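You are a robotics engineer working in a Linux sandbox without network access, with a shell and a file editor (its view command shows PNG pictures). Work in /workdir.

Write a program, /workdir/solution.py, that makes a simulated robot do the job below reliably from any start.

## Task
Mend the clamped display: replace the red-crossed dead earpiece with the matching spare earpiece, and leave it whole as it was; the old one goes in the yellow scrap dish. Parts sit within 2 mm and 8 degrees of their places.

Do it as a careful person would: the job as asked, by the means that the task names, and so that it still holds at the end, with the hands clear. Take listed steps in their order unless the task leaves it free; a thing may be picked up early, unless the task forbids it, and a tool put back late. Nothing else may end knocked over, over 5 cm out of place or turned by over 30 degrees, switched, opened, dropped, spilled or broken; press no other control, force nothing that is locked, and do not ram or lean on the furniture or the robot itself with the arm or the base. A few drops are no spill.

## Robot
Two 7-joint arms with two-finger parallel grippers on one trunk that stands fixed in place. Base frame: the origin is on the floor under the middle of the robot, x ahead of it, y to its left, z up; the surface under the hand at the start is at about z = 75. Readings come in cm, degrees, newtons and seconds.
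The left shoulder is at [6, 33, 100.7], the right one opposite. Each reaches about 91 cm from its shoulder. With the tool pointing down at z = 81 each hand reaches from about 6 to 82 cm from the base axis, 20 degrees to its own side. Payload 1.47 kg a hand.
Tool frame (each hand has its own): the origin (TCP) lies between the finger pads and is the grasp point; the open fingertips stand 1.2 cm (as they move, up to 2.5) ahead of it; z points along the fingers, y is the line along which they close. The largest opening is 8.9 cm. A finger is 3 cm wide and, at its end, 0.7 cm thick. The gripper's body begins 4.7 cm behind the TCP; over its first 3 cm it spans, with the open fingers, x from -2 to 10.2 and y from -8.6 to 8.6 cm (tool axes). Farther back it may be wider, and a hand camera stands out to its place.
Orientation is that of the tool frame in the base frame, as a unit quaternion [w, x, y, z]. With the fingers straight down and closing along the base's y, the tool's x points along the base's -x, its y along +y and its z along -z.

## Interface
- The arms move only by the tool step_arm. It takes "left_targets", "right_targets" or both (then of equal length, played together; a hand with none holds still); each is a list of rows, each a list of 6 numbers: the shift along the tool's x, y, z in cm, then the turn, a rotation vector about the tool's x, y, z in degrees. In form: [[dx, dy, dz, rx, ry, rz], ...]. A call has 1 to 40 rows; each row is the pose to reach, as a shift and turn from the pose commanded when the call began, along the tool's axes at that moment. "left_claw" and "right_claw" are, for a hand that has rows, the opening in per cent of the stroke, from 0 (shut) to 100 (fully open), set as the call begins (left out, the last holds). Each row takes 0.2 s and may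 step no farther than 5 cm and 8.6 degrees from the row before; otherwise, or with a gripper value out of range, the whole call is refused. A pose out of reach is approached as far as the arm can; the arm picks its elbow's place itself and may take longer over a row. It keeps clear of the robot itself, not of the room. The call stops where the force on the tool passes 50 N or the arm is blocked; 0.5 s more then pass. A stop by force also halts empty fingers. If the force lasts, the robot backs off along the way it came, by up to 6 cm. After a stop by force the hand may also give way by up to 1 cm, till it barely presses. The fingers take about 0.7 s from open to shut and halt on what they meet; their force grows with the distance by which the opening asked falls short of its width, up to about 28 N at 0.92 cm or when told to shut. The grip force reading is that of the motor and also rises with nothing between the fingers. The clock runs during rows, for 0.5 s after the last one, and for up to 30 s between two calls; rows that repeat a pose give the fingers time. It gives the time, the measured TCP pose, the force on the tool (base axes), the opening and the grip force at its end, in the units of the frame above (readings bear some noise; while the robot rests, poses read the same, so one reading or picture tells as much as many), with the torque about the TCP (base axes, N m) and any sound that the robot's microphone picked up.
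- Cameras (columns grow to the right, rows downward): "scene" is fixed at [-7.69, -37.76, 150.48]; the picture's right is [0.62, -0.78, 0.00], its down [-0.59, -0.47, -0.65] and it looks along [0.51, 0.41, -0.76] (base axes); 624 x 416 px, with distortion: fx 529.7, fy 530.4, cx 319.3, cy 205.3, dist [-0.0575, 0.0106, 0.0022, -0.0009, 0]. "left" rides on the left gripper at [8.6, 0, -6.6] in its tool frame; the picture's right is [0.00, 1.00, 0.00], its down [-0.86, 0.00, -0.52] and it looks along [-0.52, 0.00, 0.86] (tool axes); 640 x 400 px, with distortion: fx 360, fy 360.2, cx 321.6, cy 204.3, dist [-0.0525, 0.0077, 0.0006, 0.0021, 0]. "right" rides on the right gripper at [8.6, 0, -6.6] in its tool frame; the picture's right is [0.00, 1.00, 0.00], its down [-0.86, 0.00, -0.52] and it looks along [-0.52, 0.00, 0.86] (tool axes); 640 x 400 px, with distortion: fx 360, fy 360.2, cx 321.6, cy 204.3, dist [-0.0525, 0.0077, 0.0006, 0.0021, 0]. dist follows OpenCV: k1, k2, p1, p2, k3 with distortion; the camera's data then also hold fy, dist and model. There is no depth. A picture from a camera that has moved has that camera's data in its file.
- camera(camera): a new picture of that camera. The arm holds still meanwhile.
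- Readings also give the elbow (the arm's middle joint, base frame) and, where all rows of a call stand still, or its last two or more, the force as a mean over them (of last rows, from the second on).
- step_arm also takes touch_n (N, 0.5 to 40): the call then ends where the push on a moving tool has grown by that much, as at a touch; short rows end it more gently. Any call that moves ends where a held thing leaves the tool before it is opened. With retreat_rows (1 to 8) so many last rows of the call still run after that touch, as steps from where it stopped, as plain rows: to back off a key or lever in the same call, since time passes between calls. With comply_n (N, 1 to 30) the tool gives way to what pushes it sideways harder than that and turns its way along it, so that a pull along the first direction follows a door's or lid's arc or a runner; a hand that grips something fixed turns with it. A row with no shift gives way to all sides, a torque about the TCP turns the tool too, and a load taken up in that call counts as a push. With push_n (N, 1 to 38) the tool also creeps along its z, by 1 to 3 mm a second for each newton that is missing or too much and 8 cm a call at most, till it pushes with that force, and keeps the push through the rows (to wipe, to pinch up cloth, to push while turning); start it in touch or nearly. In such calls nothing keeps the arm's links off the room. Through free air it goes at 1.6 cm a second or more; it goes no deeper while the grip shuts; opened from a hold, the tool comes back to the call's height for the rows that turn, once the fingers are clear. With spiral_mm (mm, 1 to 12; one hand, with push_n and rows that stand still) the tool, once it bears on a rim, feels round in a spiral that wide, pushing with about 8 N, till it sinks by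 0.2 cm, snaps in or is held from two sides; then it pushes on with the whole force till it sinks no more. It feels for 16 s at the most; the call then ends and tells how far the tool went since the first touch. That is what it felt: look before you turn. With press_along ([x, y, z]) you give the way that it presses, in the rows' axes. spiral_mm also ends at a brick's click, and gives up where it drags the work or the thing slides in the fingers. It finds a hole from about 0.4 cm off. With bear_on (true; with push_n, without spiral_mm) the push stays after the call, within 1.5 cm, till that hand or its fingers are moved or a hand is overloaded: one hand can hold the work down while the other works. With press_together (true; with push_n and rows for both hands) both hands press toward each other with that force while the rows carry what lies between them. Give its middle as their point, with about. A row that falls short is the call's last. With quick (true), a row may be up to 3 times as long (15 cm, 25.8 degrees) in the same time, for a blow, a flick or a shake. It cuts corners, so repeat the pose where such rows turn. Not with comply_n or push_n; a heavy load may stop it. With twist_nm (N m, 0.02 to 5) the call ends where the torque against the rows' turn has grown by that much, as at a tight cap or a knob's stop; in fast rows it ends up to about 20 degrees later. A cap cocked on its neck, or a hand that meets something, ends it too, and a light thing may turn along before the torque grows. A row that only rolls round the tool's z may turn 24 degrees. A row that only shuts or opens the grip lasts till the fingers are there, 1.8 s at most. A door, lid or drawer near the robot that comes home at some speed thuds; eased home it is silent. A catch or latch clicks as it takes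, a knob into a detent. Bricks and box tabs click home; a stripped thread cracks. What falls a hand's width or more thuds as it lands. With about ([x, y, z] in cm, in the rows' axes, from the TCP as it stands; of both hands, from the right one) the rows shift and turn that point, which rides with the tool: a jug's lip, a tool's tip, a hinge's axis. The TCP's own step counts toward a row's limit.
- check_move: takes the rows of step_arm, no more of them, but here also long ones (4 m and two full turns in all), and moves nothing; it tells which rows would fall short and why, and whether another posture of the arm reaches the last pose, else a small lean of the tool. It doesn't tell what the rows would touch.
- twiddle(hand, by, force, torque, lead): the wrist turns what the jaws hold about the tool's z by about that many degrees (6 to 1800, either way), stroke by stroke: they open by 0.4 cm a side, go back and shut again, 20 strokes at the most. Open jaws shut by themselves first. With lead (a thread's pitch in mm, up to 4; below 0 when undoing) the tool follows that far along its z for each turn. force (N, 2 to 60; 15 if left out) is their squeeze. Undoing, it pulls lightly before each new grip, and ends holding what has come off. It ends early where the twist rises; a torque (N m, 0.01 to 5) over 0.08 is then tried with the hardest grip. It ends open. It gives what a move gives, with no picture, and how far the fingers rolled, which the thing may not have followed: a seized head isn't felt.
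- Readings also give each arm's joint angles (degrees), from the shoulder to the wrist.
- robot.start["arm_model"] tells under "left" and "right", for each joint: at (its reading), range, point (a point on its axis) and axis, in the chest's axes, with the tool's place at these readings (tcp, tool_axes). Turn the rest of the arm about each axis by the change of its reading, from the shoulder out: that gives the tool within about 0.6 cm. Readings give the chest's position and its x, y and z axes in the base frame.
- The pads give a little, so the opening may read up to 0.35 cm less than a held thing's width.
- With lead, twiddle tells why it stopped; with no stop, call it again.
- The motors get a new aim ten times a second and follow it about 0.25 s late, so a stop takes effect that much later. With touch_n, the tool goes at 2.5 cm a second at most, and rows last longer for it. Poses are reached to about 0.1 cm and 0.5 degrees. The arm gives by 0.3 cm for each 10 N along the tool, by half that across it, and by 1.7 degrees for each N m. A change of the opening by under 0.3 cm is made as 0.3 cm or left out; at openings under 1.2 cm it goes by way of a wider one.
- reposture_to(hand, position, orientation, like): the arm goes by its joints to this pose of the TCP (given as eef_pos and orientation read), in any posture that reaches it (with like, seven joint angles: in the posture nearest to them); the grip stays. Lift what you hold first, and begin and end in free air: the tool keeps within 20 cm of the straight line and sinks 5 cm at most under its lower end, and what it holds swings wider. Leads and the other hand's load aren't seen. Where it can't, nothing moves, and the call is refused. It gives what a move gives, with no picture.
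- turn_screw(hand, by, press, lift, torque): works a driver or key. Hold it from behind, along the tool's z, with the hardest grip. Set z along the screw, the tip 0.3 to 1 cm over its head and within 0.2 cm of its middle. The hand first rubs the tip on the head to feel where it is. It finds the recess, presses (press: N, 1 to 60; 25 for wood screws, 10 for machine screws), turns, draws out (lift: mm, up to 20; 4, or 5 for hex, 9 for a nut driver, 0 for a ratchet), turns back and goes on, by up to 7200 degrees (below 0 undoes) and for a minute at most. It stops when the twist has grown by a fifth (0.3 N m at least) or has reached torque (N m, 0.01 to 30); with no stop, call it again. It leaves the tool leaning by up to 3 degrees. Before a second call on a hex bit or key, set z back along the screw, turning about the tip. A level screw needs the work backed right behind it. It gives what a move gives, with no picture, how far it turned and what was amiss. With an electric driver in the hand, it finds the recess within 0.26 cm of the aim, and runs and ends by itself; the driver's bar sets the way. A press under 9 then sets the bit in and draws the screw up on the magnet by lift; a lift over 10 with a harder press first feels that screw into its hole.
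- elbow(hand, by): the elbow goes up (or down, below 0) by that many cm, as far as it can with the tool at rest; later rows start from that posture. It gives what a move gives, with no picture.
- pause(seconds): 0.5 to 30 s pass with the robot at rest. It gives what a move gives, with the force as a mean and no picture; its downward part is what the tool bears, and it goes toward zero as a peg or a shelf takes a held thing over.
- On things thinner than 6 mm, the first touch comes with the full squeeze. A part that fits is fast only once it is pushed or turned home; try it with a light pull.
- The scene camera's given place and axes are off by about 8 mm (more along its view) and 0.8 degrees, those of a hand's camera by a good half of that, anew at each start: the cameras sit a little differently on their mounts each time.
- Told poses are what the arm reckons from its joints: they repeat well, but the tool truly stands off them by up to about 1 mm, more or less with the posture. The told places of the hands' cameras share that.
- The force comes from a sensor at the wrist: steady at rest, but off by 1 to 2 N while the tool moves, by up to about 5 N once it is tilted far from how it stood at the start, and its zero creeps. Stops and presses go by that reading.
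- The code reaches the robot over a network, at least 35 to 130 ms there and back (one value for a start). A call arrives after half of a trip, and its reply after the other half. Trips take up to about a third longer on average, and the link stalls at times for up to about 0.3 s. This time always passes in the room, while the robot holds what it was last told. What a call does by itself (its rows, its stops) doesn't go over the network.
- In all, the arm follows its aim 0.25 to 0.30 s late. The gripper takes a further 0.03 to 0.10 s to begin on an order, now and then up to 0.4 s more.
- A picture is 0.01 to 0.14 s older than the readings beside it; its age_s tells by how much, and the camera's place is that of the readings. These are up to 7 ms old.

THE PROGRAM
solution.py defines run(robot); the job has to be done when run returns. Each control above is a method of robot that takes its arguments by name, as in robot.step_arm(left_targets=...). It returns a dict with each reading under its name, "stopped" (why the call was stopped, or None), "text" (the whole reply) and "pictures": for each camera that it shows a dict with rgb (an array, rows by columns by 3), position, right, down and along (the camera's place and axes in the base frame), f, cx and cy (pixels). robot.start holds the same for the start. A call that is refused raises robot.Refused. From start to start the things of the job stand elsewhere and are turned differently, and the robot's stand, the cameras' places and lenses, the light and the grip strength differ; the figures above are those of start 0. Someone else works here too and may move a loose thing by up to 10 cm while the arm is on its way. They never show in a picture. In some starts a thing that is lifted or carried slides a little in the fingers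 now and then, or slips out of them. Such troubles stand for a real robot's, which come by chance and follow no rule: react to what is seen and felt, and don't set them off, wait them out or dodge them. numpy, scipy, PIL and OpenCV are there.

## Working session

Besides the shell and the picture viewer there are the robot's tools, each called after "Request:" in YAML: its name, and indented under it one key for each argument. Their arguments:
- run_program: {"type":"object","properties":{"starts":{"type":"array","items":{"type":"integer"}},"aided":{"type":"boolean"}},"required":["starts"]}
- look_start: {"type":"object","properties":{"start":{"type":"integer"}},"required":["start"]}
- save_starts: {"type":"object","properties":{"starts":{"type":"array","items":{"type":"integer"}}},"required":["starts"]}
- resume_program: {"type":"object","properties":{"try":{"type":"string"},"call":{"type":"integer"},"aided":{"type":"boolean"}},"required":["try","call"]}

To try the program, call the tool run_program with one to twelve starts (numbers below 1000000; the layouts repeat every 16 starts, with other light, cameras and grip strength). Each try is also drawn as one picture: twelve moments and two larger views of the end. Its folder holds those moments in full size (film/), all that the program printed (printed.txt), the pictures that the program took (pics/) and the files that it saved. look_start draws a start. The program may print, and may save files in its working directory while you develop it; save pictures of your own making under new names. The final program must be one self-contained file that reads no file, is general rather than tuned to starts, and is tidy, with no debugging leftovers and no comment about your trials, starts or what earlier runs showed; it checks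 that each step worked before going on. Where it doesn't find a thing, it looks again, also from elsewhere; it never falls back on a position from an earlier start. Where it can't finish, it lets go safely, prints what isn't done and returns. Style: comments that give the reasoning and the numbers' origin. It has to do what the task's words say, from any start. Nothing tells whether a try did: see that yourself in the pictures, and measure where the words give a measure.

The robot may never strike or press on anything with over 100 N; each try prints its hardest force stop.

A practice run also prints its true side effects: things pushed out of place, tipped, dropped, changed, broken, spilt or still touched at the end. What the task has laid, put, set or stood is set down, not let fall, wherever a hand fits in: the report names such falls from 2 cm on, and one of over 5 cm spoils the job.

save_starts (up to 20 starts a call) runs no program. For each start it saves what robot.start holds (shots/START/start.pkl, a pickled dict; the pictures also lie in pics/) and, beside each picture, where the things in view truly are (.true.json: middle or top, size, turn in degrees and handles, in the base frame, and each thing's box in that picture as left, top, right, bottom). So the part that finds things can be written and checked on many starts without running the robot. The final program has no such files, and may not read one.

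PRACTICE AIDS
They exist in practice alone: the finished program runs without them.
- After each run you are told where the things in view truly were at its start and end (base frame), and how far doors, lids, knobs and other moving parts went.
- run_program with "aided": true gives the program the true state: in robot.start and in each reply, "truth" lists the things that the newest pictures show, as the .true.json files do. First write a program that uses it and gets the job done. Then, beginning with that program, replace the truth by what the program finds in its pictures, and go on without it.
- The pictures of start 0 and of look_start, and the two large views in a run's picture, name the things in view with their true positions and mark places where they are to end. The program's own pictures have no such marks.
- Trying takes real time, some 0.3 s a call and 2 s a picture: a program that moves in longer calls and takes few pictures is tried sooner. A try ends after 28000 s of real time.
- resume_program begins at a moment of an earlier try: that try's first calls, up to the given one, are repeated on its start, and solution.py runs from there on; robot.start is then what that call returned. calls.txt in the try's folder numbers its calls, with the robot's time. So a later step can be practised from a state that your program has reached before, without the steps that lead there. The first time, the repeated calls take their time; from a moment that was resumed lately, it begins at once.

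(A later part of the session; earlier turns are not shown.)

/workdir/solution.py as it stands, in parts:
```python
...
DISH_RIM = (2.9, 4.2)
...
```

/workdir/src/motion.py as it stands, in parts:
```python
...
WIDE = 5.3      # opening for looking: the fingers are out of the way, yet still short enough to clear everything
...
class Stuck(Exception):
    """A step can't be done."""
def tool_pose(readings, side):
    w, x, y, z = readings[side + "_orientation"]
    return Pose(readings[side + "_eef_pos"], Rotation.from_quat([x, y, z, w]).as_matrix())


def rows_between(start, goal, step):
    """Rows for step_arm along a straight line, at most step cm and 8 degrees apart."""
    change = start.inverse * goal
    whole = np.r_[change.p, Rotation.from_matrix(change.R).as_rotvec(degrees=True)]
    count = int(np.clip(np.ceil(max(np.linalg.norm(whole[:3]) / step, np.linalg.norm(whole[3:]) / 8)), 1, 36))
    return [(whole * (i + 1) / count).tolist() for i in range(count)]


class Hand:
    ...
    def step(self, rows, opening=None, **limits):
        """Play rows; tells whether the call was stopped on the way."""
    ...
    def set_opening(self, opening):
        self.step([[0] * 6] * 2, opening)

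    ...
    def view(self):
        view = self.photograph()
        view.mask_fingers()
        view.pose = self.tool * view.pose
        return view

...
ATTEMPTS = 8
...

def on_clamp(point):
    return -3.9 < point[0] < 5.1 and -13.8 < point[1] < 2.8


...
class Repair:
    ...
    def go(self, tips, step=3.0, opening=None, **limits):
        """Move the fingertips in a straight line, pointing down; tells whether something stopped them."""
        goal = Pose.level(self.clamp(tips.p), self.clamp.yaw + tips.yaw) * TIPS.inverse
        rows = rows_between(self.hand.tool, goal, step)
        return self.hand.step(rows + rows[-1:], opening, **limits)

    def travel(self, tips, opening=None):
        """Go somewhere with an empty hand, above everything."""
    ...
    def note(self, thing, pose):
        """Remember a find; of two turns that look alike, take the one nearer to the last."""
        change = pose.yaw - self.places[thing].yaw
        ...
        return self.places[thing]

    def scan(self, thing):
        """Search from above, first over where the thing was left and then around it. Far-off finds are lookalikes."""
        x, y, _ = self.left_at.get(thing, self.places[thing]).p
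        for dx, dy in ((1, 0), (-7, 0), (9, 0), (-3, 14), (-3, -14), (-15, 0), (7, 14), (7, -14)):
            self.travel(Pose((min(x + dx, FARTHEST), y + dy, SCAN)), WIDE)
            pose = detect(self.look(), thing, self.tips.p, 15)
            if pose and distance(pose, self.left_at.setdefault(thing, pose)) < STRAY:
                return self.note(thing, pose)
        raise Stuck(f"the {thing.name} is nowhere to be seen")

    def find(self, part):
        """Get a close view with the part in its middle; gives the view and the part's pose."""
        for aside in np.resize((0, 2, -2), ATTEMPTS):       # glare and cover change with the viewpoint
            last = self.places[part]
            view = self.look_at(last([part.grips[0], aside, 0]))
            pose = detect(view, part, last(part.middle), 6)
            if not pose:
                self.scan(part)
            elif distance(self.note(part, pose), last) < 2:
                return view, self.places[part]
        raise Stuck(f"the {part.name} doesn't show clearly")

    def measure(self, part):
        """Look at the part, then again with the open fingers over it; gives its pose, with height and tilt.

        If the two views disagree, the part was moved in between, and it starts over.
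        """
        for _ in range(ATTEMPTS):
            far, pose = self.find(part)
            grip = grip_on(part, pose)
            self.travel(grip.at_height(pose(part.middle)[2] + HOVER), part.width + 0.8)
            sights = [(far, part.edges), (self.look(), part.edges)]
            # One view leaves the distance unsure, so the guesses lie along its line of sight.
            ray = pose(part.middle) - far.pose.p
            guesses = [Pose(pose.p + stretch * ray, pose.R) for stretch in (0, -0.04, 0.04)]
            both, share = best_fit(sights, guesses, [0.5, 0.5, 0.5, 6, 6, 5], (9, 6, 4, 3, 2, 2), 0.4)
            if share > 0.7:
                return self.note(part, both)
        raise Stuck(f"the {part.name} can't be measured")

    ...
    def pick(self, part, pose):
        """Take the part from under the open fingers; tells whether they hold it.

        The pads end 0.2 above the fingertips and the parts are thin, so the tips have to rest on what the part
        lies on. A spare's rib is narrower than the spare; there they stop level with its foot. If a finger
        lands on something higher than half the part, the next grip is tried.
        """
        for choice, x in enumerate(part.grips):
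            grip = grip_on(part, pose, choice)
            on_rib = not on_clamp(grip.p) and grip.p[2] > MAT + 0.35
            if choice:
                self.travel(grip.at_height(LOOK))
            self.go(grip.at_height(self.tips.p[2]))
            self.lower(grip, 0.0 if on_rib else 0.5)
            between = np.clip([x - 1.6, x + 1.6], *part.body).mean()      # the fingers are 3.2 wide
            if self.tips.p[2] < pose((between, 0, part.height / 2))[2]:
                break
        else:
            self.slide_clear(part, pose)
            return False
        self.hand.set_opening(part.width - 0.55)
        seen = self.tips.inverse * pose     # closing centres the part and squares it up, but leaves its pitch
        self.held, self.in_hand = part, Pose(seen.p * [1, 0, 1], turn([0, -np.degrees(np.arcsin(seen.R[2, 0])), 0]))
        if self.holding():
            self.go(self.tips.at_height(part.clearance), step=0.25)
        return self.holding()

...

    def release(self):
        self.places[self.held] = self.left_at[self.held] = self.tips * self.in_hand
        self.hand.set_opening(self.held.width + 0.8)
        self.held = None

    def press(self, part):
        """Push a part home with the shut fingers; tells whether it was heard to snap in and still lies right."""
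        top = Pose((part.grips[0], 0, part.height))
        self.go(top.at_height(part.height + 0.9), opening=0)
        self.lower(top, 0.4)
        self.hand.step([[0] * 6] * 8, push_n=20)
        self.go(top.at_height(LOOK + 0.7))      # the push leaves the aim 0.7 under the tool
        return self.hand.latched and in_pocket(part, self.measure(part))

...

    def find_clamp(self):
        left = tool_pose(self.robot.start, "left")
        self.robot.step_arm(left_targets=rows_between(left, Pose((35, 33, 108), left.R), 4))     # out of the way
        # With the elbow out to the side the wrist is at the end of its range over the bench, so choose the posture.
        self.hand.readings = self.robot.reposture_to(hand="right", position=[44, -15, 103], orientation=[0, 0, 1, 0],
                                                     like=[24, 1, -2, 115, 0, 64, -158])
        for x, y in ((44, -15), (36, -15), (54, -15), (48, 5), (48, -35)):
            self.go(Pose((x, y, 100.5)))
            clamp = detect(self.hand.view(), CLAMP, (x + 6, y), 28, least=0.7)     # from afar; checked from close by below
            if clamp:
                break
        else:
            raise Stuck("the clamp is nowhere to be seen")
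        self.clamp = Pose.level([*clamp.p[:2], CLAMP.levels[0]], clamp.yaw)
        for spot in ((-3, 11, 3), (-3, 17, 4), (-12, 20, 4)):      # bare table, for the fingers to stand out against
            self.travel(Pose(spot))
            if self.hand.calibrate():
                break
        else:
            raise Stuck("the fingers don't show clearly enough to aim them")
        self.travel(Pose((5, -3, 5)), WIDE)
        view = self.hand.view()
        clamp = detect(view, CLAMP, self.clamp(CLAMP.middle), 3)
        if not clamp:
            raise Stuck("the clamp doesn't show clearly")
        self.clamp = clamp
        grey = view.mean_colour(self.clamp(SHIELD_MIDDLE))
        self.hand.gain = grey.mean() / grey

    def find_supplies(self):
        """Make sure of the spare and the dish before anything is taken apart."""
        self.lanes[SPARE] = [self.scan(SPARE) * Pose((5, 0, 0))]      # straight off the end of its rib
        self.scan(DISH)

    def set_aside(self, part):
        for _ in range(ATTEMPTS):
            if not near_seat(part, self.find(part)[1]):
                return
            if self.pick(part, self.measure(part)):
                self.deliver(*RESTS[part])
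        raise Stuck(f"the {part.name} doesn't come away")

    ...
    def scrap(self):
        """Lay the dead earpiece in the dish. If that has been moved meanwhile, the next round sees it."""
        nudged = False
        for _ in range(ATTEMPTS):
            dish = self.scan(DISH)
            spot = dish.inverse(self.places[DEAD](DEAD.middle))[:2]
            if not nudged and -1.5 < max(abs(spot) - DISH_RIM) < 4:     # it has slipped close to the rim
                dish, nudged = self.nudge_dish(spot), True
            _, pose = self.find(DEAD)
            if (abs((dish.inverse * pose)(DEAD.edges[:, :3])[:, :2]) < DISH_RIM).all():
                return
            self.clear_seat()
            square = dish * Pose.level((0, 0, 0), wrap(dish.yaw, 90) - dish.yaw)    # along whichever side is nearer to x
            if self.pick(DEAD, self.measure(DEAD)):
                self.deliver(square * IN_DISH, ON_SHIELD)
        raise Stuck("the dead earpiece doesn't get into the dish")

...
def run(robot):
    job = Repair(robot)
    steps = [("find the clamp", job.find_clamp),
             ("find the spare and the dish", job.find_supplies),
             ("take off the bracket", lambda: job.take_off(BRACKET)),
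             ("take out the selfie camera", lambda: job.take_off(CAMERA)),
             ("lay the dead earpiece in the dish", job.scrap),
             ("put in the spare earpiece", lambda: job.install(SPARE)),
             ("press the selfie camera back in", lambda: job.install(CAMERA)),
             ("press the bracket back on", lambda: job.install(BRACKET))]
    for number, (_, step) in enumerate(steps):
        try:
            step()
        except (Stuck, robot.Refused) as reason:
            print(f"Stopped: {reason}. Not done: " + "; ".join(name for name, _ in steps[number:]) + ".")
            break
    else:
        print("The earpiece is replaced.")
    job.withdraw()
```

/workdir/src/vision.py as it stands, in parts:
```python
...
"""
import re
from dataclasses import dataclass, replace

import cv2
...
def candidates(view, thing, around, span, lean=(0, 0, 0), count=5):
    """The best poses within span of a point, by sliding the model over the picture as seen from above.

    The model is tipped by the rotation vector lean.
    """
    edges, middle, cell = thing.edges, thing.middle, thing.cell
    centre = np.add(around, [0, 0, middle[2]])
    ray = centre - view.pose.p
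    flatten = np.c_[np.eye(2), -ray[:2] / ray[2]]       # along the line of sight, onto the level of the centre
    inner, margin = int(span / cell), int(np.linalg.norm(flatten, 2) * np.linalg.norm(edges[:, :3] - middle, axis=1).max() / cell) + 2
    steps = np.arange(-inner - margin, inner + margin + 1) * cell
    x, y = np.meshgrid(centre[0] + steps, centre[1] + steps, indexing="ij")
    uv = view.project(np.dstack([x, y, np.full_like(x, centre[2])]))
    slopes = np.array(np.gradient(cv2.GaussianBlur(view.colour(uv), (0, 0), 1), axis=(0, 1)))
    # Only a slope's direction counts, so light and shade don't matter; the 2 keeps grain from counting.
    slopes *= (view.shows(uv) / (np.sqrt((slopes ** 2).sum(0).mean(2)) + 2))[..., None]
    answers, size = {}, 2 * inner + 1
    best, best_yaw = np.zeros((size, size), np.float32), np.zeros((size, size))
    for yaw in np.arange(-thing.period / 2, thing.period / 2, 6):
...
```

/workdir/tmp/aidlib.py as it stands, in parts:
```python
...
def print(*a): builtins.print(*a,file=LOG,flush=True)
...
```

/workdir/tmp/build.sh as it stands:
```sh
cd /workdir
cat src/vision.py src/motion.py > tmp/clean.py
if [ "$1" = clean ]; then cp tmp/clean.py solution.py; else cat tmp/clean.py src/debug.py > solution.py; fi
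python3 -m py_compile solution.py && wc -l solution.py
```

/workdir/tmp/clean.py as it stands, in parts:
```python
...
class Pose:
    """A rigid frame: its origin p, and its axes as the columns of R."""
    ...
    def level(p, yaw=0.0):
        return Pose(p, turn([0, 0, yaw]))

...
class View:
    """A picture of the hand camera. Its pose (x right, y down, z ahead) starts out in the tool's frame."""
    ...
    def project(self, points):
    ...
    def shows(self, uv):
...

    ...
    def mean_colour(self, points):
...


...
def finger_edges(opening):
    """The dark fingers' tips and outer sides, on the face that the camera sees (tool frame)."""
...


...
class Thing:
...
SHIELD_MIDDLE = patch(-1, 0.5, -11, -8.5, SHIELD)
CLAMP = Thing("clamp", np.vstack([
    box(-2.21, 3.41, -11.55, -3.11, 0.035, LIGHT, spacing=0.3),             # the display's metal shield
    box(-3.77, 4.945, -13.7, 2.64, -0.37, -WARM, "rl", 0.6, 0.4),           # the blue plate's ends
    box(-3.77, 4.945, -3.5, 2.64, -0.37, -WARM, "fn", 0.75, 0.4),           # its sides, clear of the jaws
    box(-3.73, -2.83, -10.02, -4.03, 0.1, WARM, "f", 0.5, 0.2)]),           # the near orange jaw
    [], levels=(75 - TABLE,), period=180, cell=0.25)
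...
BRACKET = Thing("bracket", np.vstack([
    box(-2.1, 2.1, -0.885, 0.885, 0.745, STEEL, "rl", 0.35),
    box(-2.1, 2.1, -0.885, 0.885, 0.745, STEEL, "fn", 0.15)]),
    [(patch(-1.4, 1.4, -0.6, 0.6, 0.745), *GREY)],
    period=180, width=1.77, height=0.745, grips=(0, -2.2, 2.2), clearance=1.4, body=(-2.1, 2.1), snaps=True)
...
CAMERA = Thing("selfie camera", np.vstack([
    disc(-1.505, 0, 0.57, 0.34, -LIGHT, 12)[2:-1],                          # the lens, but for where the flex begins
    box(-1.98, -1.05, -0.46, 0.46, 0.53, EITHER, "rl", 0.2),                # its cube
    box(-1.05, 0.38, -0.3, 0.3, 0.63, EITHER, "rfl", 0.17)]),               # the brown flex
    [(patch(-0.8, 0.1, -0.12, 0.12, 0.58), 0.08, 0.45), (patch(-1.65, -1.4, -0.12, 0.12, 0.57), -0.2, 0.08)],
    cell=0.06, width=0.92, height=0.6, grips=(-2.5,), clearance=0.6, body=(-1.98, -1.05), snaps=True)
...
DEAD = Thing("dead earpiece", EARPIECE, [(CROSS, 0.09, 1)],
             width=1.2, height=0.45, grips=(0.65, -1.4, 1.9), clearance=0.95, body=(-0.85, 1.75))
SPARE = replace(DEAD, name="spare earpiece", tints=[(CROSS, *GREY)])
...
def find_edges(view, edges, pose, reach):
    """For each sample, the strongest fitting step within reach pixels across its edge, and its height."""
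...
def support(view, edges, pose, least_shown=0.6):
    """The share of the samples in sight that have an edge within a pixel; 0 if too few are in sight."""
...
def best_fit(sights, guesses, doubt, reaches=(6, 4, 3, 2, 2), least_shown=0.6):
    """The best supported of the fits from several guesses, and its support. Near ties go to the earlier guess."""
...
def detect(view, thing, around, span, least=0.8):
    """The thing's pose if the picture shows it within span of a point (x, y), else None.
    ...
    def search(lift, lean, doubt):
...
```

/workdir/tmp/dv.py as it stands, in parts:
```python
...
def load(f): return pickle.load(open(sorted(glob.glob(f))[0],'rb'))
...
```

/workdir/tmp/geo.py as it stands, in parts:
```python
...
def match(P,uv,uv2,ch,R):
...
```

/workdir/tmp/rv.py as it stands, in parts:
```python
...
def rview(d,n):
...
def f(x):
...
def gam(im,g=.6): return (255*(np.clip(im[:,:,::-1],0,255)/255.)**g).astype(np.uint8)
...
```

```bash
cd /workdir; cat > tmp/shares.py <<'E'
import glob,sys,re,collections,numpy as np
D=collections.defaultdict(list)
for d in sorted(sum([glob.glob(a) for a in sys.argv[1:]],[])):
    L=open(d+'/log.txt').read().split('\n');step=''
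    for i,l in enumerate(L):
        if l.startswith('>>'): step=' '.join(l.split()[1:3])
        if l.startswith('    share'):
            p=L[i-1]; kind=p.split()[1]
            seat=''
            if kind=='measure':
                v=[float(x) for x in re.search('= <([^ ]*)',p)[1].split(',')]; seat='seat' if np.hypot(*v[:2])<.6 else 'away'
            D[(step,kind,seat)].append((float(l.split()[1]),d.split('start')[1]))
        m=re.match(r'    detect (\w+).* <([^ ]*).*\[([\d.]+)',l)
        if m:
            v=[float(x) for x in m[2].split(',')]
            D[('detect',m[1],'seat' if np.hypot(*v[:2])<.6 else 'away')].append((float(m[3]),d.split('start')[1]))
for k,v in D.items():
    v.sort(); print(k,len(v),'med',v[len(v)//2][0],' '.join(f'{a}@{b}' for a,b in v[:5]))
E
python3 tmp/shares.py 'runs/018*' 'runs/028*' 'runs/029*'
```

```text
('detect', 'clamp', 'away') 72 med 0.94 0.75@9120 0.76@32 0.8@100 0.8@6117 0.81@33
('detect', 'spare', 'away') 72 med 1.0 0.92@100 0.92@101 0.92@104 0.92@106 0.92@107
('detect', 'scrap', 'away') 114 med 0.97 0.84@10121 0.84@35 0.86@105 0.86@1112 0.86@41
('detect', 'bracket', 'seat') 132 med 0.98 0.83@102 0.85@1112 0.85@35 0.88@110 0.88@40
('set_aside bracket', 'measure', 'seat') 36 med 0.96 0.83@10121 0.83@104 0.83@108 0.83@3114 0.83@38
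('detect', 'bracket', 'away') 153 med 1.0 0.92@11122 0.92@4115 0.94@32 0.94@35 0.96@100
('detect', 'selfie', 'seat') 136 med 1.0 0.87@35 0.87@38 0.87@6117 0.9@109 0.9@9120
('set_aside selfie', 'measure', 'seat') 36 med 1.0 0.95@2113 0.97@110 0.97@11122 0.97@32 0.97@34
('detect', 'selfie', 'away') 123 med 0.97 0.87@2113 0.87@2113 0.87@3114 0.87@3114 0.87@4115
('detect', 'dead', 'seat') 82 med 1.0 0.98@101 0.98@107 0.98@2113 0.98@40 0.98@7118
('scrap', 'measure', 'seat') 41 med 1.0 0.98@11122 0.98@2113 0.98@40 0.98@7118 1.0@100
('detect', 'dead', 'away') 38 med 1.0 0.94@109 0.98@12123 0.98@2113 0.98@3114 0.98@39
('install spare', 'measure', 'away') 36 med 1.0 0.9@105 0.93@38 0.95@35 0.98@102 0.98@107
('install spare', 'check_grip', '') 40 med 0.88 0.74@10121 0.74@42 0.75@9120 0.79@32 0.79@7118
('detect', 'spare', 'seat') 42 med 1.0 1.0@100 1.0@101 1.0@10121 1.0@102 1.0@103
('install spare', 'measure', 'seat') 42 med 1.0 1.0@100 1.0@101 1.0@10121 1.0@102 1.0@103
('install selfie', 'measure', 'away') 36 med 0.9 0.74@6117 0.79@39 0.85@37 0.87@108 0.87@110
('install selfie', 'check_grip', '') 38 med 0.9 0.69@105 0.69@3114 0.69@36 0.76@100 0.76@6117
('install selfie', 'measure', 'seat') 76 med 1.0 0.85@35 0.87@109 0.87@33 0.87@35 0.87@38
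('install bracket', 'measure', 'away') 36 med 0.94 0.71@1112 0.75@33 0.75@41 0.77@8119 0.79@102
('install bracket', 'check_grip', '') 36 med 1.0 0.83@107 0.85@40 0.86@101 0.86@105 0.88@5116
('install bracket', 'measure', 'seat') 72 med 0.92 0.81@10121 0.81@107 0.81@110 0.81@1112 0.81@33
('scrap', 'measure', 'away') 1 med 0.93 0.93@109
```

```bash
cd /workdir; cat tmp/rv.py | head -30; for s in 029_start1112 018_start33 018_start41 029_start8119; do grep -v ' n[0-9]\|clamp' runs/$s/log.txt | sed -n '/install bracket/,/share/p' | grep 'pic\|measure\|share' | tr '\n' ' '; echo; done;  grep -v ' n[0-9]\|clamp' runs/029_start6117/log.txt | sed -n '/install selfie/,/share/p' | grep 'pic\|measure\|share' | tr '\n' ' '
```

```text
"replay helper: views saved by the debug build"
import sys,pickle,glob,time
sys.path.insert(0,'/workdir/tmp')
from clean import *
np.set_printoptions(precision=2,suppress=True,linewidth=170)
def rview(d,n):
    P=pickle.load(open(f'{d}/v{n:03d}.pkl','rb'));P['rgb']=cv2.imread(f'{d}/v{n:03d}.png')[:,:,::-1]
    v=View(P,Pose(*P['mount']),P['w'],P['gain']);v.mask_fingers();v.pose=Pose(*P['tool'])*v.pose
    c=Pose(*P['clamp']);s=fit([(v,CLAMP.edges)],c,[.3,.3,.3,.6,.6,.6],(9,6,4,3,2))
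    if support(v,CLAMP.edges,s)>.8:c=s
    v.pose=c.inverse*v.pose;v.tips=c.inverse*Pose(*P['tool'])*TIPS
    return v
def f(x):
    if x is None: return 'None'
    rv=Rotation.from_matrix(turn([0,0,-x.yaw])@x.R).as_rotvec(degrees=True)
    return f"<{x.p[0]:.2f},{x.p[1]:.2f},{x.p[2]:.2f} y{x.yaw:.1f} r{rv[0]:.1f} p{rv[1]:.1f}>"
def gam(im,g=.6): return (255*(np.clip(im[:,:,::-1],0,255)/255.)**g).astype(np.uint8)
def draw(view,edges,pose,sc=2,half=None):
    im=cv2.resize(gam(view.rgb,.7),None,fx=sc,fy=sc,interpolation=cv2.INTER_CUBIC)
    uv=(view.project(pose(edges[:,:3]))+.5)*sc-.5
    for a in uv: cv2.circle(im,tuple(np.round(a).astype(int)),1,(0,255,0),-1)
    return im if half is None else cv2.getRectSubPix(im,(2*half,2*half),tuple(map(float,uv.mean(0).round())))
    pic 36     pic 37   < measure bracket = <0.37,6.50,-1.63 y0.2 r-1.9 p0.1>     share 0.71 
    pic 31     pic 32   < measure bracket = <0.47,6.56,-1.76 y0.6 r0.0 p-0.6>     share 0.75 
    pic 31     pic 32   < measure bracket = <0.64,6.61,-1.88 y-0.9 r0.1 p-1.2>     share 0.75 
    pic 36     pic 37   < measure bracket = <0.52,6.45,-1.71 y-0.4 r-0.5 p-0.5>     share 0.77 
    pic 28     pic 29     pic 30     pic 31   < measure selfie camera = <-0.56,-11.45,-0.02 y-54.5 r-1.4 p-0.1>     share 0.74     pic 37     pic 38   < measure bracket = <0.44,6.51,-1.73 y-0.2 r-2.2 p-0.3>     share 0.96 
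```

```bash
cd /workdir; cat > tmp/hv.py <<'E'
import sys; sys.path.insert(0,'/workdir/tmp')
from rv import *
def dr(view,edges,pose,sc=3,half=200):
    im=cv2.resize(gam(view.rgb,.8),None,fx=sc,fy=sc,interpolation=cv2.INTER_CUBIC)
    ex=view.project(pose(edges[:,:3])); uv,_,h=find_edges(view,edges,pose,2); good=(h>2)&(np.linalg.norm(uv-ex,axis=1)<1); sh=view.shows(ex)
    P=(ex+.5)*sc-.5
    for a,g,s in zip(P,good,sh): cv2.circle(im,tuple(np.round(a).astype(int)),2,(0,255,0) if g else (0,0,255) if s else (255,0,0),-1)
    return cv2.getRectSubPix(im,(int(1.5*half),2*half),tuple(map(float,P.mean(0).round())))
rows=[]
for d,a,b,part,p in [('029_start1112',36,37,BRACKET,(.5,6.5,0)),('018_start33',31,32,BRACKET,(.5,6.5,0)),('018_start41',31,32,BRACKET,(.5,6.5,0)),('029_start6117',30,31,CAMERA,(-.56,-11.45,0))]:
    far,near=rview('runs/'+d,a),rview('runs/'+d,b)
    pose=detect(far,part,p,6); ray=pose(part.middle)-far.pose.p
    both,share=best_fit([(far,part.edges),(near,part.edges)],[Pose(pose.p+s*ray,pose.R) for s in (0,-.04,.04)],[.5,.5,.5,6,6,5],(9,6,4,3,2,2),.4)
    print(d,f(pose),f(both),[round(support(v,part.edges,both,.4),2) for v in (far,near)], 'near alone',f(best_fit([(near,part.edges)],[both],[.5,.5,.5,6,6,5],least_shown=.4)[0]),best_fit([(near,part.edges)],[both],[.5,.5,.5,6,6,5],least_shown=.4)[1])
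    rows.append(np.vstack([dr(far,part.edges,both),dr(near,part.edges,both)]))
cv2.imwrite('tmp/hv.png',np.hstack(rows))
E
python3 tmp/hv.py
```

```text
029_start1112 <0.45,6.54,-1.89 y0.3 r-0.2 p-1.4> <0.37,6.50,-1.63 y0.2 r-1.9 p0.1> [np.float64(0.71), np.float64(1.0)] near alone <0.54,6.50,-1.81 y0.3 r-1.4 p-1.3> 1.0
018_start33 <0.53,6.59,-1.93 y0.4 r-0.1 p-1.3> <0.47,6.56,-1.76 y0.6 r0.0 p-0.6> [np.float64(0.75), np.float64(0.9)] near alone <0.54,6.52,-1.82 y0.2 r-0.4 p-1.2> 0.9583333333333334
018_start41 <0.65,6.64,-1.92 y-0.7 r0.8 p-0.7> <0.64,6.61,-1.88 y-0.9 r0.1 p-1.2> [np.float64(0.92), np.float64(0.73)] near alone <0.61,6.58,-1.84 y-0.6 r0.5 p-1.1> 1.0
029_start6117 <-0.58,-11.42,0.05 y-54.4 r-0.4 p0.2> <-0.56,-11.45,-0.02 y-54.5 r-1.5 p-0.2> [np.float64(1.0), np.float64(0.72)] near alone <-0.47,-11.54,0.06 y-54.4 r-0.5 p-5.3> 0.6410256410256411
```

View /workdir/tmp/hv.png

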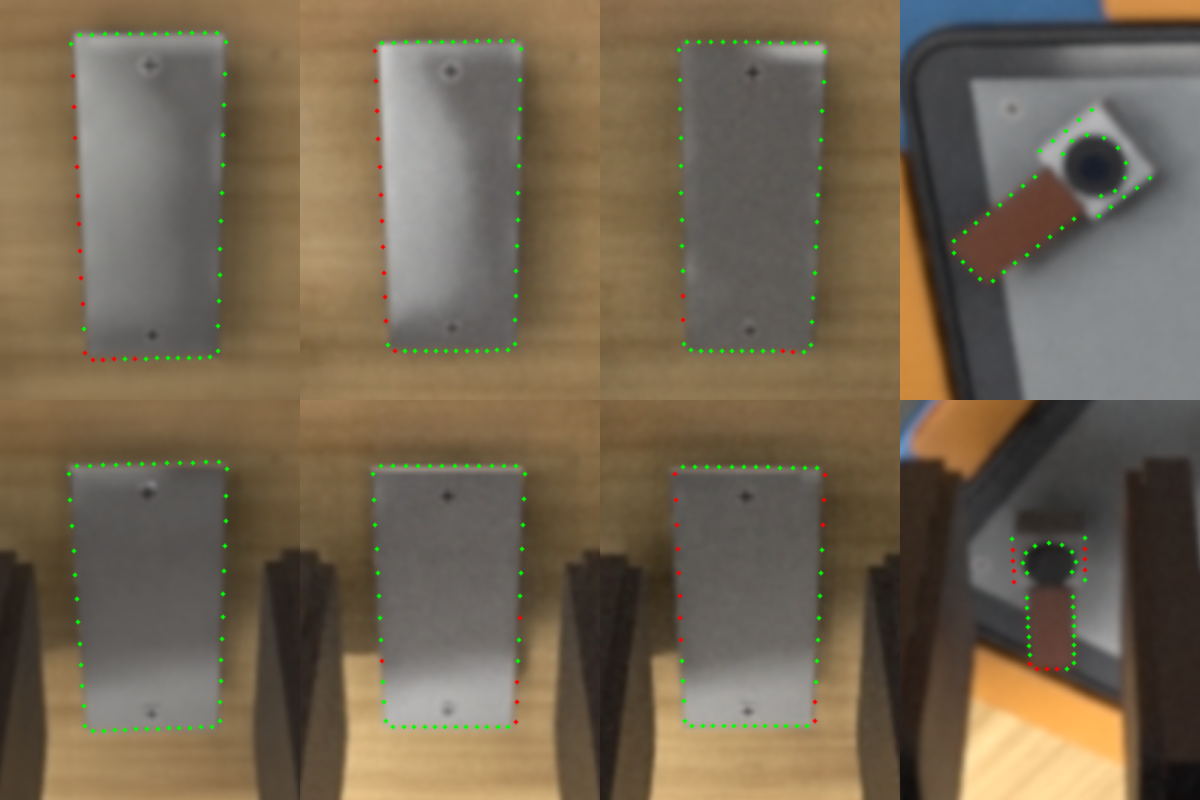

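```bash
cd /workdir; cat > tmp/moved.py <<'E'
import sys,re; sys.path.insert(0,'/workdir/tmp')
from rv import *
from multiprocessing import Pool
PARTS={'bracket':BRACKET,'selfie':CAMERA,'dead':DEAD,'spare':SPARE}
def one(d):
    out=[];L=open(d+'/log.txt').read().split('\n');pics=[];pose=None;rng=np.random.default_rng(1)
    for l in L:
        if l.startswith('    pic'): pics.append(int(l.split()[1]))
        if l.startswith('  < find') and '=' in l and 'view' in l:
            v=[float(x) for x in re.findall(r'-?\d+\.\d+',l.split('view')[1])]; pose=Pose.level(v[:3],v[3])
        if l.startswith('  < measure') and np.hypot(*pose.p[:2])>.6:
            k=l.split()[2];part=PARTS[k];far=rview(d,pics[-2]);near=rview(d,pics[-1]);p0=near.pose
            for r in (1,3):
                a=rng.uniform(0,6.28); near.pose=Pose(p0.p+[r*np.cos(a),r*np.sin(a),0],p0.R)
                ray=pose(part.middle)-far.pose.p
                _,s=best_fit([(far,part.edges),(near,part.edges)],[Pose(pose.p+s*ray,pose.R) for s in (0,-.04,.04)],[.5,.5,.5,6,6,5],(9,6,4,3,2,2),.4)
                out.append((k,r,s))
    return out
if __name__=='__main__':
    R=sum(Pool(6).map(one,sorted(glob.glob('runs/02[89]_*'))),[])
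    for k in PARTS:
        for r in (1,3):
            v=np.sort([s for a,b,s in R if a==k and b==r])[::-1]
            if len(v): print(k,r,len(v),v[:8],'med',np.median(v).round(2))
E
OMP_NUM_THREADS=1 python3 tmp/moved.py
```

```text
bracket 1 24 [0.46 0.44 0.39 0.37 0.35 0.34 0.3  0.3 ] med 0.25
bracket 3 24 [0.42 0.38 0.36 0.32 0.31 0.31 0.31 0.31] med 0.31
selfie 1 24 [0.49 0.48 0.45 0.45 0.43 0.43 0.43 0.43] med 0.37
selfie 3 24 [0.47 0.26 0.24 0.19 0.16 0.09 0.03 0.03] med 0.0
dead 1 1 [0.07] med 0.07
dead 3 1 [0.05] med 0.05
spare 1 24 [0.45 0.4  0.36 0.36 0.31 0.31 0.26 0.24] med 0.19
spare 3 24 [0.18 0.17 0.16 0.15 0.15 0.14 0.14 0.13] med 0.1
```

```bash
cd /workdir; python3 - <<'E'
s=open('src/motion.py').read()
def rep(a,b):
    global s
    assert s.count(a)==1,(s.count(a),a)
    s=s.replace(a,b)
rep('''    def find(self, part):
        """Get a close view with the part in its middle; gives the view and the part's pose."""
        for aside in np.resize((0, 2, -2), ATTEMPTS):       # glare and cover change with the viewpoint
            last = self.places[part]
''','''    def find(self, part, first=0):
        """Get a close view with the part in its middle; gives the view and the part's pose."""
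        for attempt in range(first, first + ATTEMPTS):
            last, aside = self.places[part], (0, 2, -2)[attempt % 3]      # glare and cover change with the viewpoint
''')
rep('''        for _ in range(ATTEMPTS):
            far, pose = self.find(part)
''','''        for attempt in range(ATTEMPTS):
            far, pose = self.find(part, attempt)
''')
rep('''            if share > 0.7:
                return self.note(part, both)
''','''            if share > 0.55:    # the fingers' shadow hides up to a third of the edges; bare ground matches under half
                return self.note(part, both)
''')
old=s[s.index('    def find_clamp(self):'):s.index('    def find_supplies(self):')]
new='''    def find_clamp(self):
        """Find the clamp from afar, to a cm or so. Until then places are in the base frame."""
        left = tool_pose(self.robot.start, "left")
        self.robot.step_arm(left_targets=rows_between(left, Pose((35, 33, 108), left.R), 4))     # out of the way
        # With the elbow out to the side the wrist is at the end of its range over the bench, so choose the posture.
        self.hand.readings = self.robot.reposture_to(hand="right", position=[44, -15, 103], orientation=[0, 0, 1, 0],
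                                                     like=[24, 1, -2, 115, 0, 64, -158])
        for x, y in ((44, -15), (36, -15), (54, -15), (48, 5), (48, -35)):      # these views cover the hand's reach
            self.go(Pose((x, y, 100.5)))
            clamp = detect(self.hand.view(), CLAMP, (x + 6, y), 28, least=0.7)
            if clamp:
                self.clamp = Pose.level([*clamp.p[:2], CLAMP.levels[0]], clamp.yaw)
                return
        raise Stuck("the clamp is nowhere to be seen")

    def calibrate(self):
        for spot in ((-3, 11, 3), (-3, 17, 4), (-12, 20, 4)):      # bare table, for the fingers to stand out against
            self.travel(Pose(spot))
            if self.hand.calibrate():
                return
        raise Stuck("the fingers don't show clearly enough to aim them")

    def measure_clamp(self):
        """Fix the clamp's frame from close by, and take the white balance from its grey shield."""
        for spot in ((5, -3, 5), (3, -6, 7), (6, -8, 6)):
            self.travel(Pose(spot), WIDE)
            view = self.hand.view()
            clamp = detect(view, CLAMP, self.clamp(CLAMP.middle), 3)
            if clamp:
                grey = view.mean_colour(clamp(SHIELD_MIDDLE))
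                self.clamp, self.hand.gain = clamp, grey.mean() / grey
                return
        raise Stuck("the clamp doesn't show clearly")

'''
s=s.replace(old,new)
rep('''             ("find the spare and the dish", job.find_supplies),
''','''             ("calibrate the hand's camera", job.calibrate),
             ("measure the clamp", job.measure_clamp),
             ("find the spare and the dish", job.find_supplies),
''')
open('src/motion.py','w').write(s)
E
grep -h 'detect clamp <' runs/0{18,28,29}_*/log.txt | awk '{z=$NF; sub(/.*\[/,"",$0); print $1}' | paste - - | sort -k2 -n | head -6
cat > tmp/cal.py <<'E'
import sys; sys.path.insert(0,'/workdir/tmp')
from rv import *
from multiprocessing import Pool
def one(d):
    L=open(d+'/log.txt').read(); n=[int(x) for x in re.findall(r'    pic (\d+)',L[:L.index('< calibrate')])][-2:]
    S=[]
    for k in n:
        P=pickle.load(open(f'{d}/v{k:03d}.pkl','rb'));P['rgb']=cv2.imread(f'{d}/v{k:03d}.png')[:,:,::-1]
        m=Pose(*P['mount']);S.append((View(P,m,P['w']),finger_edges(P['w'])))
    doubt, shifts = [0.6, 0.6, 0.6, 0.4, 0.4, 0.4], (0, -0.4, 0.4, -0.8, 0.8, -1.2, 1.2)
    fg,_=best_fit(S,[Pose(m.R@[a,b,0]) for a in shifts for b in shifts],doubt,(12,8,4,2)); fg,s=best_fit(S,[fg],doubt,(3,2,2))
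    return round(s,2),d[5:],fg.p.round(2).tolist()
if __name__=='__main__':
    R=sorted(Pool(6).map(one,sorted(glob.glob('runs/02[89]_*')+glob.glob('runs/018_*'))));print(R[:5]);print(np.abs([r[2] for r in R]).max(0))
E
OMP_NUM_THREADS=1 python3 tmp/cal.py
```

```text
1.	0.93
0.75	0.94
0.76	0.94
0.8	0.94
0.8	0.94
0.81	0.94
[(np.float64(1.0), '018_start32', [-0.54, -0.23, 0.83]), (np.float64(1.0), '018_start33', [-0.44, 0.13, 0.84]), (np.float64(1.0), '018_start34', [-0.61, -0.41, 0.26]), (np.float64(1.0), '018_start35', [0.06, -0.11, 0.14]), (np.float64(1.0), '018_start36', [0.03, 0.43, 0.12])]
[0.67 0.6  1.2 ]
```

```bash
cd /workdir; head -9 runs/028_start108/log.txt | cut -c1-150; python3 -c "
import cv2,numpy as np
cv2.imwrite('tmp/a.png',np.hstack([cv2.resize(cv2.imread(p),None,fx=.65,fy=.65,interpolation=cv2.INTER_AREA) for p in ['runs/028_start108/v001.png','runs/028_start108/v002.png','runs/029_start9120/v001.png']]))"
```

```text
>> find_clamp 
      9.8 n2 <44.07,-14.97,100.49 y0.1 r-0.0 p-0.1> F [-0.1, 0.1, 0.0] w 8.89  
    pic 1
    detect clamp <48.24,-3.01,77.29 y-0.1 r-0.5 p-0.2> [1.   0.55 0.43 0.37]
      13.2 n12 <-3.07,10.97,2.93 y-0.0 r-0.1 p0.1> F [0.4, 0.0, -0.2] w 8.89  
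      14.6 n2 <-3.06,10.97,2.97 y-0.0 r-0.1 p0.1> F [0.1, 0.2, -0.2] w 5.28  
    pic 2
      15.8 n2 <-3.06,10.97,2.97 y-0.0 r-0.1 p0.1> F [0.0, 0.1, -0.2] w 1.99  
    pic 3
```

View /workdir/tmp/a.png

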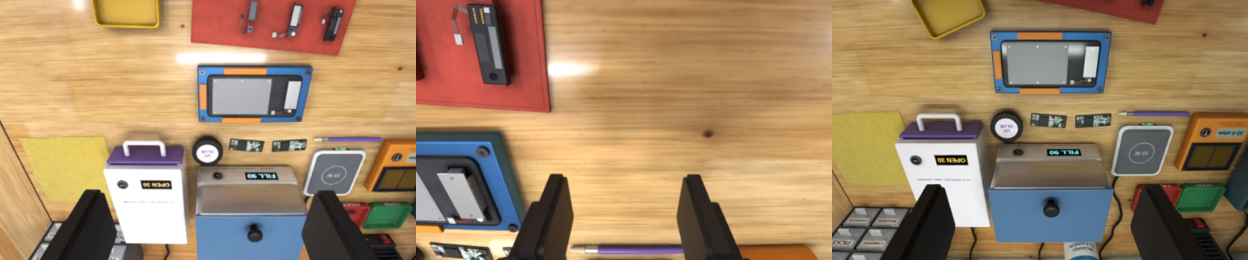

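```bash
cd /workdir; python3 - <<'E'
s=open('src/motion.py').read()
def rep(a,b):
    global s
    assert s.count(a)==1,(s.count(a),a)
    s=s.replace(a,b)
rep('''def on_clamp(point):
''','''def on_clamp(point):
    """Whether a point is over the clamp's plate, give or take 0.15."""
''')
rep('''        doubt, shifts = [0.6''','''        # The guesses are 0.4 apart, which is about the 12 pixels that the first round of a fit reaches.
        doubt, shifts = [0.6''')
rep('''        self.hand.step([[0] * 6] * 8, push_n=20)
''','''        self.hand.step([[0] * 6] * 8, push_n=20)    # push fits take 6 to 30 N, and these are small clips
''')
rep('''            if not nudged and -1.5 < max(abs(spot) - DISH_RIM) < 4:     # it has slipped close to the rim
''','''            # If it has slipped onto the rim, or within a part's length of it, the fingers need more room.
            if not nudged and -1.5 < max(abs(spot) - DISH_RIM) < 4:
''')
rep('''        """Search from above, first over where the thing was left and then around it. Far-off finds are lookalikes."""
        x, y, _ = self.left_at.get(thing, self.places[thing]).p
''','''        """Search from above, first over where the thing was left and then around it, in overlapping views.

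        A find farther off than the thing can have strayed is a lookalike.
        """
        x, y, _ = self.left_at.get(thing, self.places[thing]).p
''')
rep('''    def set_aside(self, part):
''','''    def set_aside(self, part):
        """Move a part to its rest, until a look shows it clear of the seat."""
''')
rep('''    def release(self):
''','''    def release(self):
        """Open by 0.4 a side, which is all the room there is beside a seat, and note where the part should be."""
''')
rep('''        self.hand.set_opening(part.width - 0.55)
''','''        self.hand.set_opening(part.width - 0.55)      # a firm grip, short of the full squeeze at 0.92
''')
open('src/motion.py','w').write(s)
E
bash tmp/build.sh clean; awk 'length>130{print FILENAME": "FNR": "length}' solution.py; python3 -m pyflakes solution.py 2>&1 | head; grep -n -i 'start\b\|trial\|debug\|run [0-9]\|open(' solution.py; python3 - <<'E'
import numpy as np
print('px per 0.4 cm at the fingers', 360*.4/np.hypot(8.6-1.6,6.6+2.1))
E
sed -n '/^def run/,$p' solution.py
```

```text
857 solution.py
solution.py: 286: 134
python3.13: No module named pyflakes
368:def rows_between(start, goal, step):
370:    change = start.inverse * goal
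380:        self.robot, self.readings = robot, robot.start
383:        picture = robot.start["pictures"]["right"]
729:        left = tool_pose(self.robot.start, "left")
px per 0.4 cm at the fingers 12.895752209705888
def run(robot):
    job = Repair(robot)
    steps = [("find the clamp", job.find_clamp),
             ("calibrate the hand's camera", job.calibrate),
             ("measure the clamp", job.measure_clamp),
             ("find the spare and the dish", job.find_supplies),
             ("take off the bracket", lambda: job.take_off(BRACKET)),
             ("take out the selfie camera", lambda: job.take_off(CAMERA)),
             ("lay the dead earpiece in the dish", job.scrap),
             ("put in the spare earpiece", lambda: job.install(SPARE)),
             ("press the selfie camera back in", lambda: job.install(CAMERA)),
             ("press the bracket back on", lambda: job.install(BRACKET))]
    for number, (_, step) in enumerate(steps):
        try:
            step()
        except (Stuck, robot.Refused) as reason:
            print(f"Stopped: {reason}. Not done: " + "; ".join(name for name, _ in steps[number:]) + ".")
            break
    else:
        print("The earpiece is replaced.")
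    job.withdraw()
```

```bash
cd /workdir; python3 - <<'E'
s=open('src/vision.py').read()
def rep(a,b):
    global s
    assert s.count(a)==1,(s.count(a),a)
    s=s.replace(a,b)
rep('''    inner, margin = int(span / cell), int(np.linalg.norm(flatten, 2) * np.linalg.norm(edges[:, :3] - middle, axis=1).max() / cell) + 2
''','''    radius = np.linalg.norm(flatten, 2) * np.linalg.norm(edges[:, :3] - middle, axis=1).max()
    inner, margin = int(span / cell), int(radius / cell) + 2
''')
rep('''import re
from dataclasses''','''import re
from contextlib import suppress
from dataclasses''')
open('src/vision.py','w').write(s)
s=open('src/motion.py').read()
rep('''        # With the elbow out to the side the wrist is at the end of its range over the bench, so choose the posture.
        self.hand.readings = self.robot.reposture_to(hand="right", position=[44, -15, 103], orientation=[0, 0, 1, 0],
                                                     like=[24, 1, -2, 115, 0, 64, -158])
''','''        # With the elbow out to the side the wrist is at the end of its range over the bench, so ask for elbow up.
        with suppress(self.robot.Refused):      # then the present posture has to do
            self.hand.readings = self.robot.reposture_to(hand="right", position=[44, -15, 103], orientation=[0, 0, 1, 0],
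                                                         like=[24, 1, -2, 115, 0, 64, -158])
''')
open('src/motion.py','w').write(s)
E
bash tmp/build.sh clean; cp solution.py tmp/good3.py; tail -3 solution.py
```

```text
860 solution.py
    else:
        print("The earpiece is replaced.")
    job.withdraw()
```

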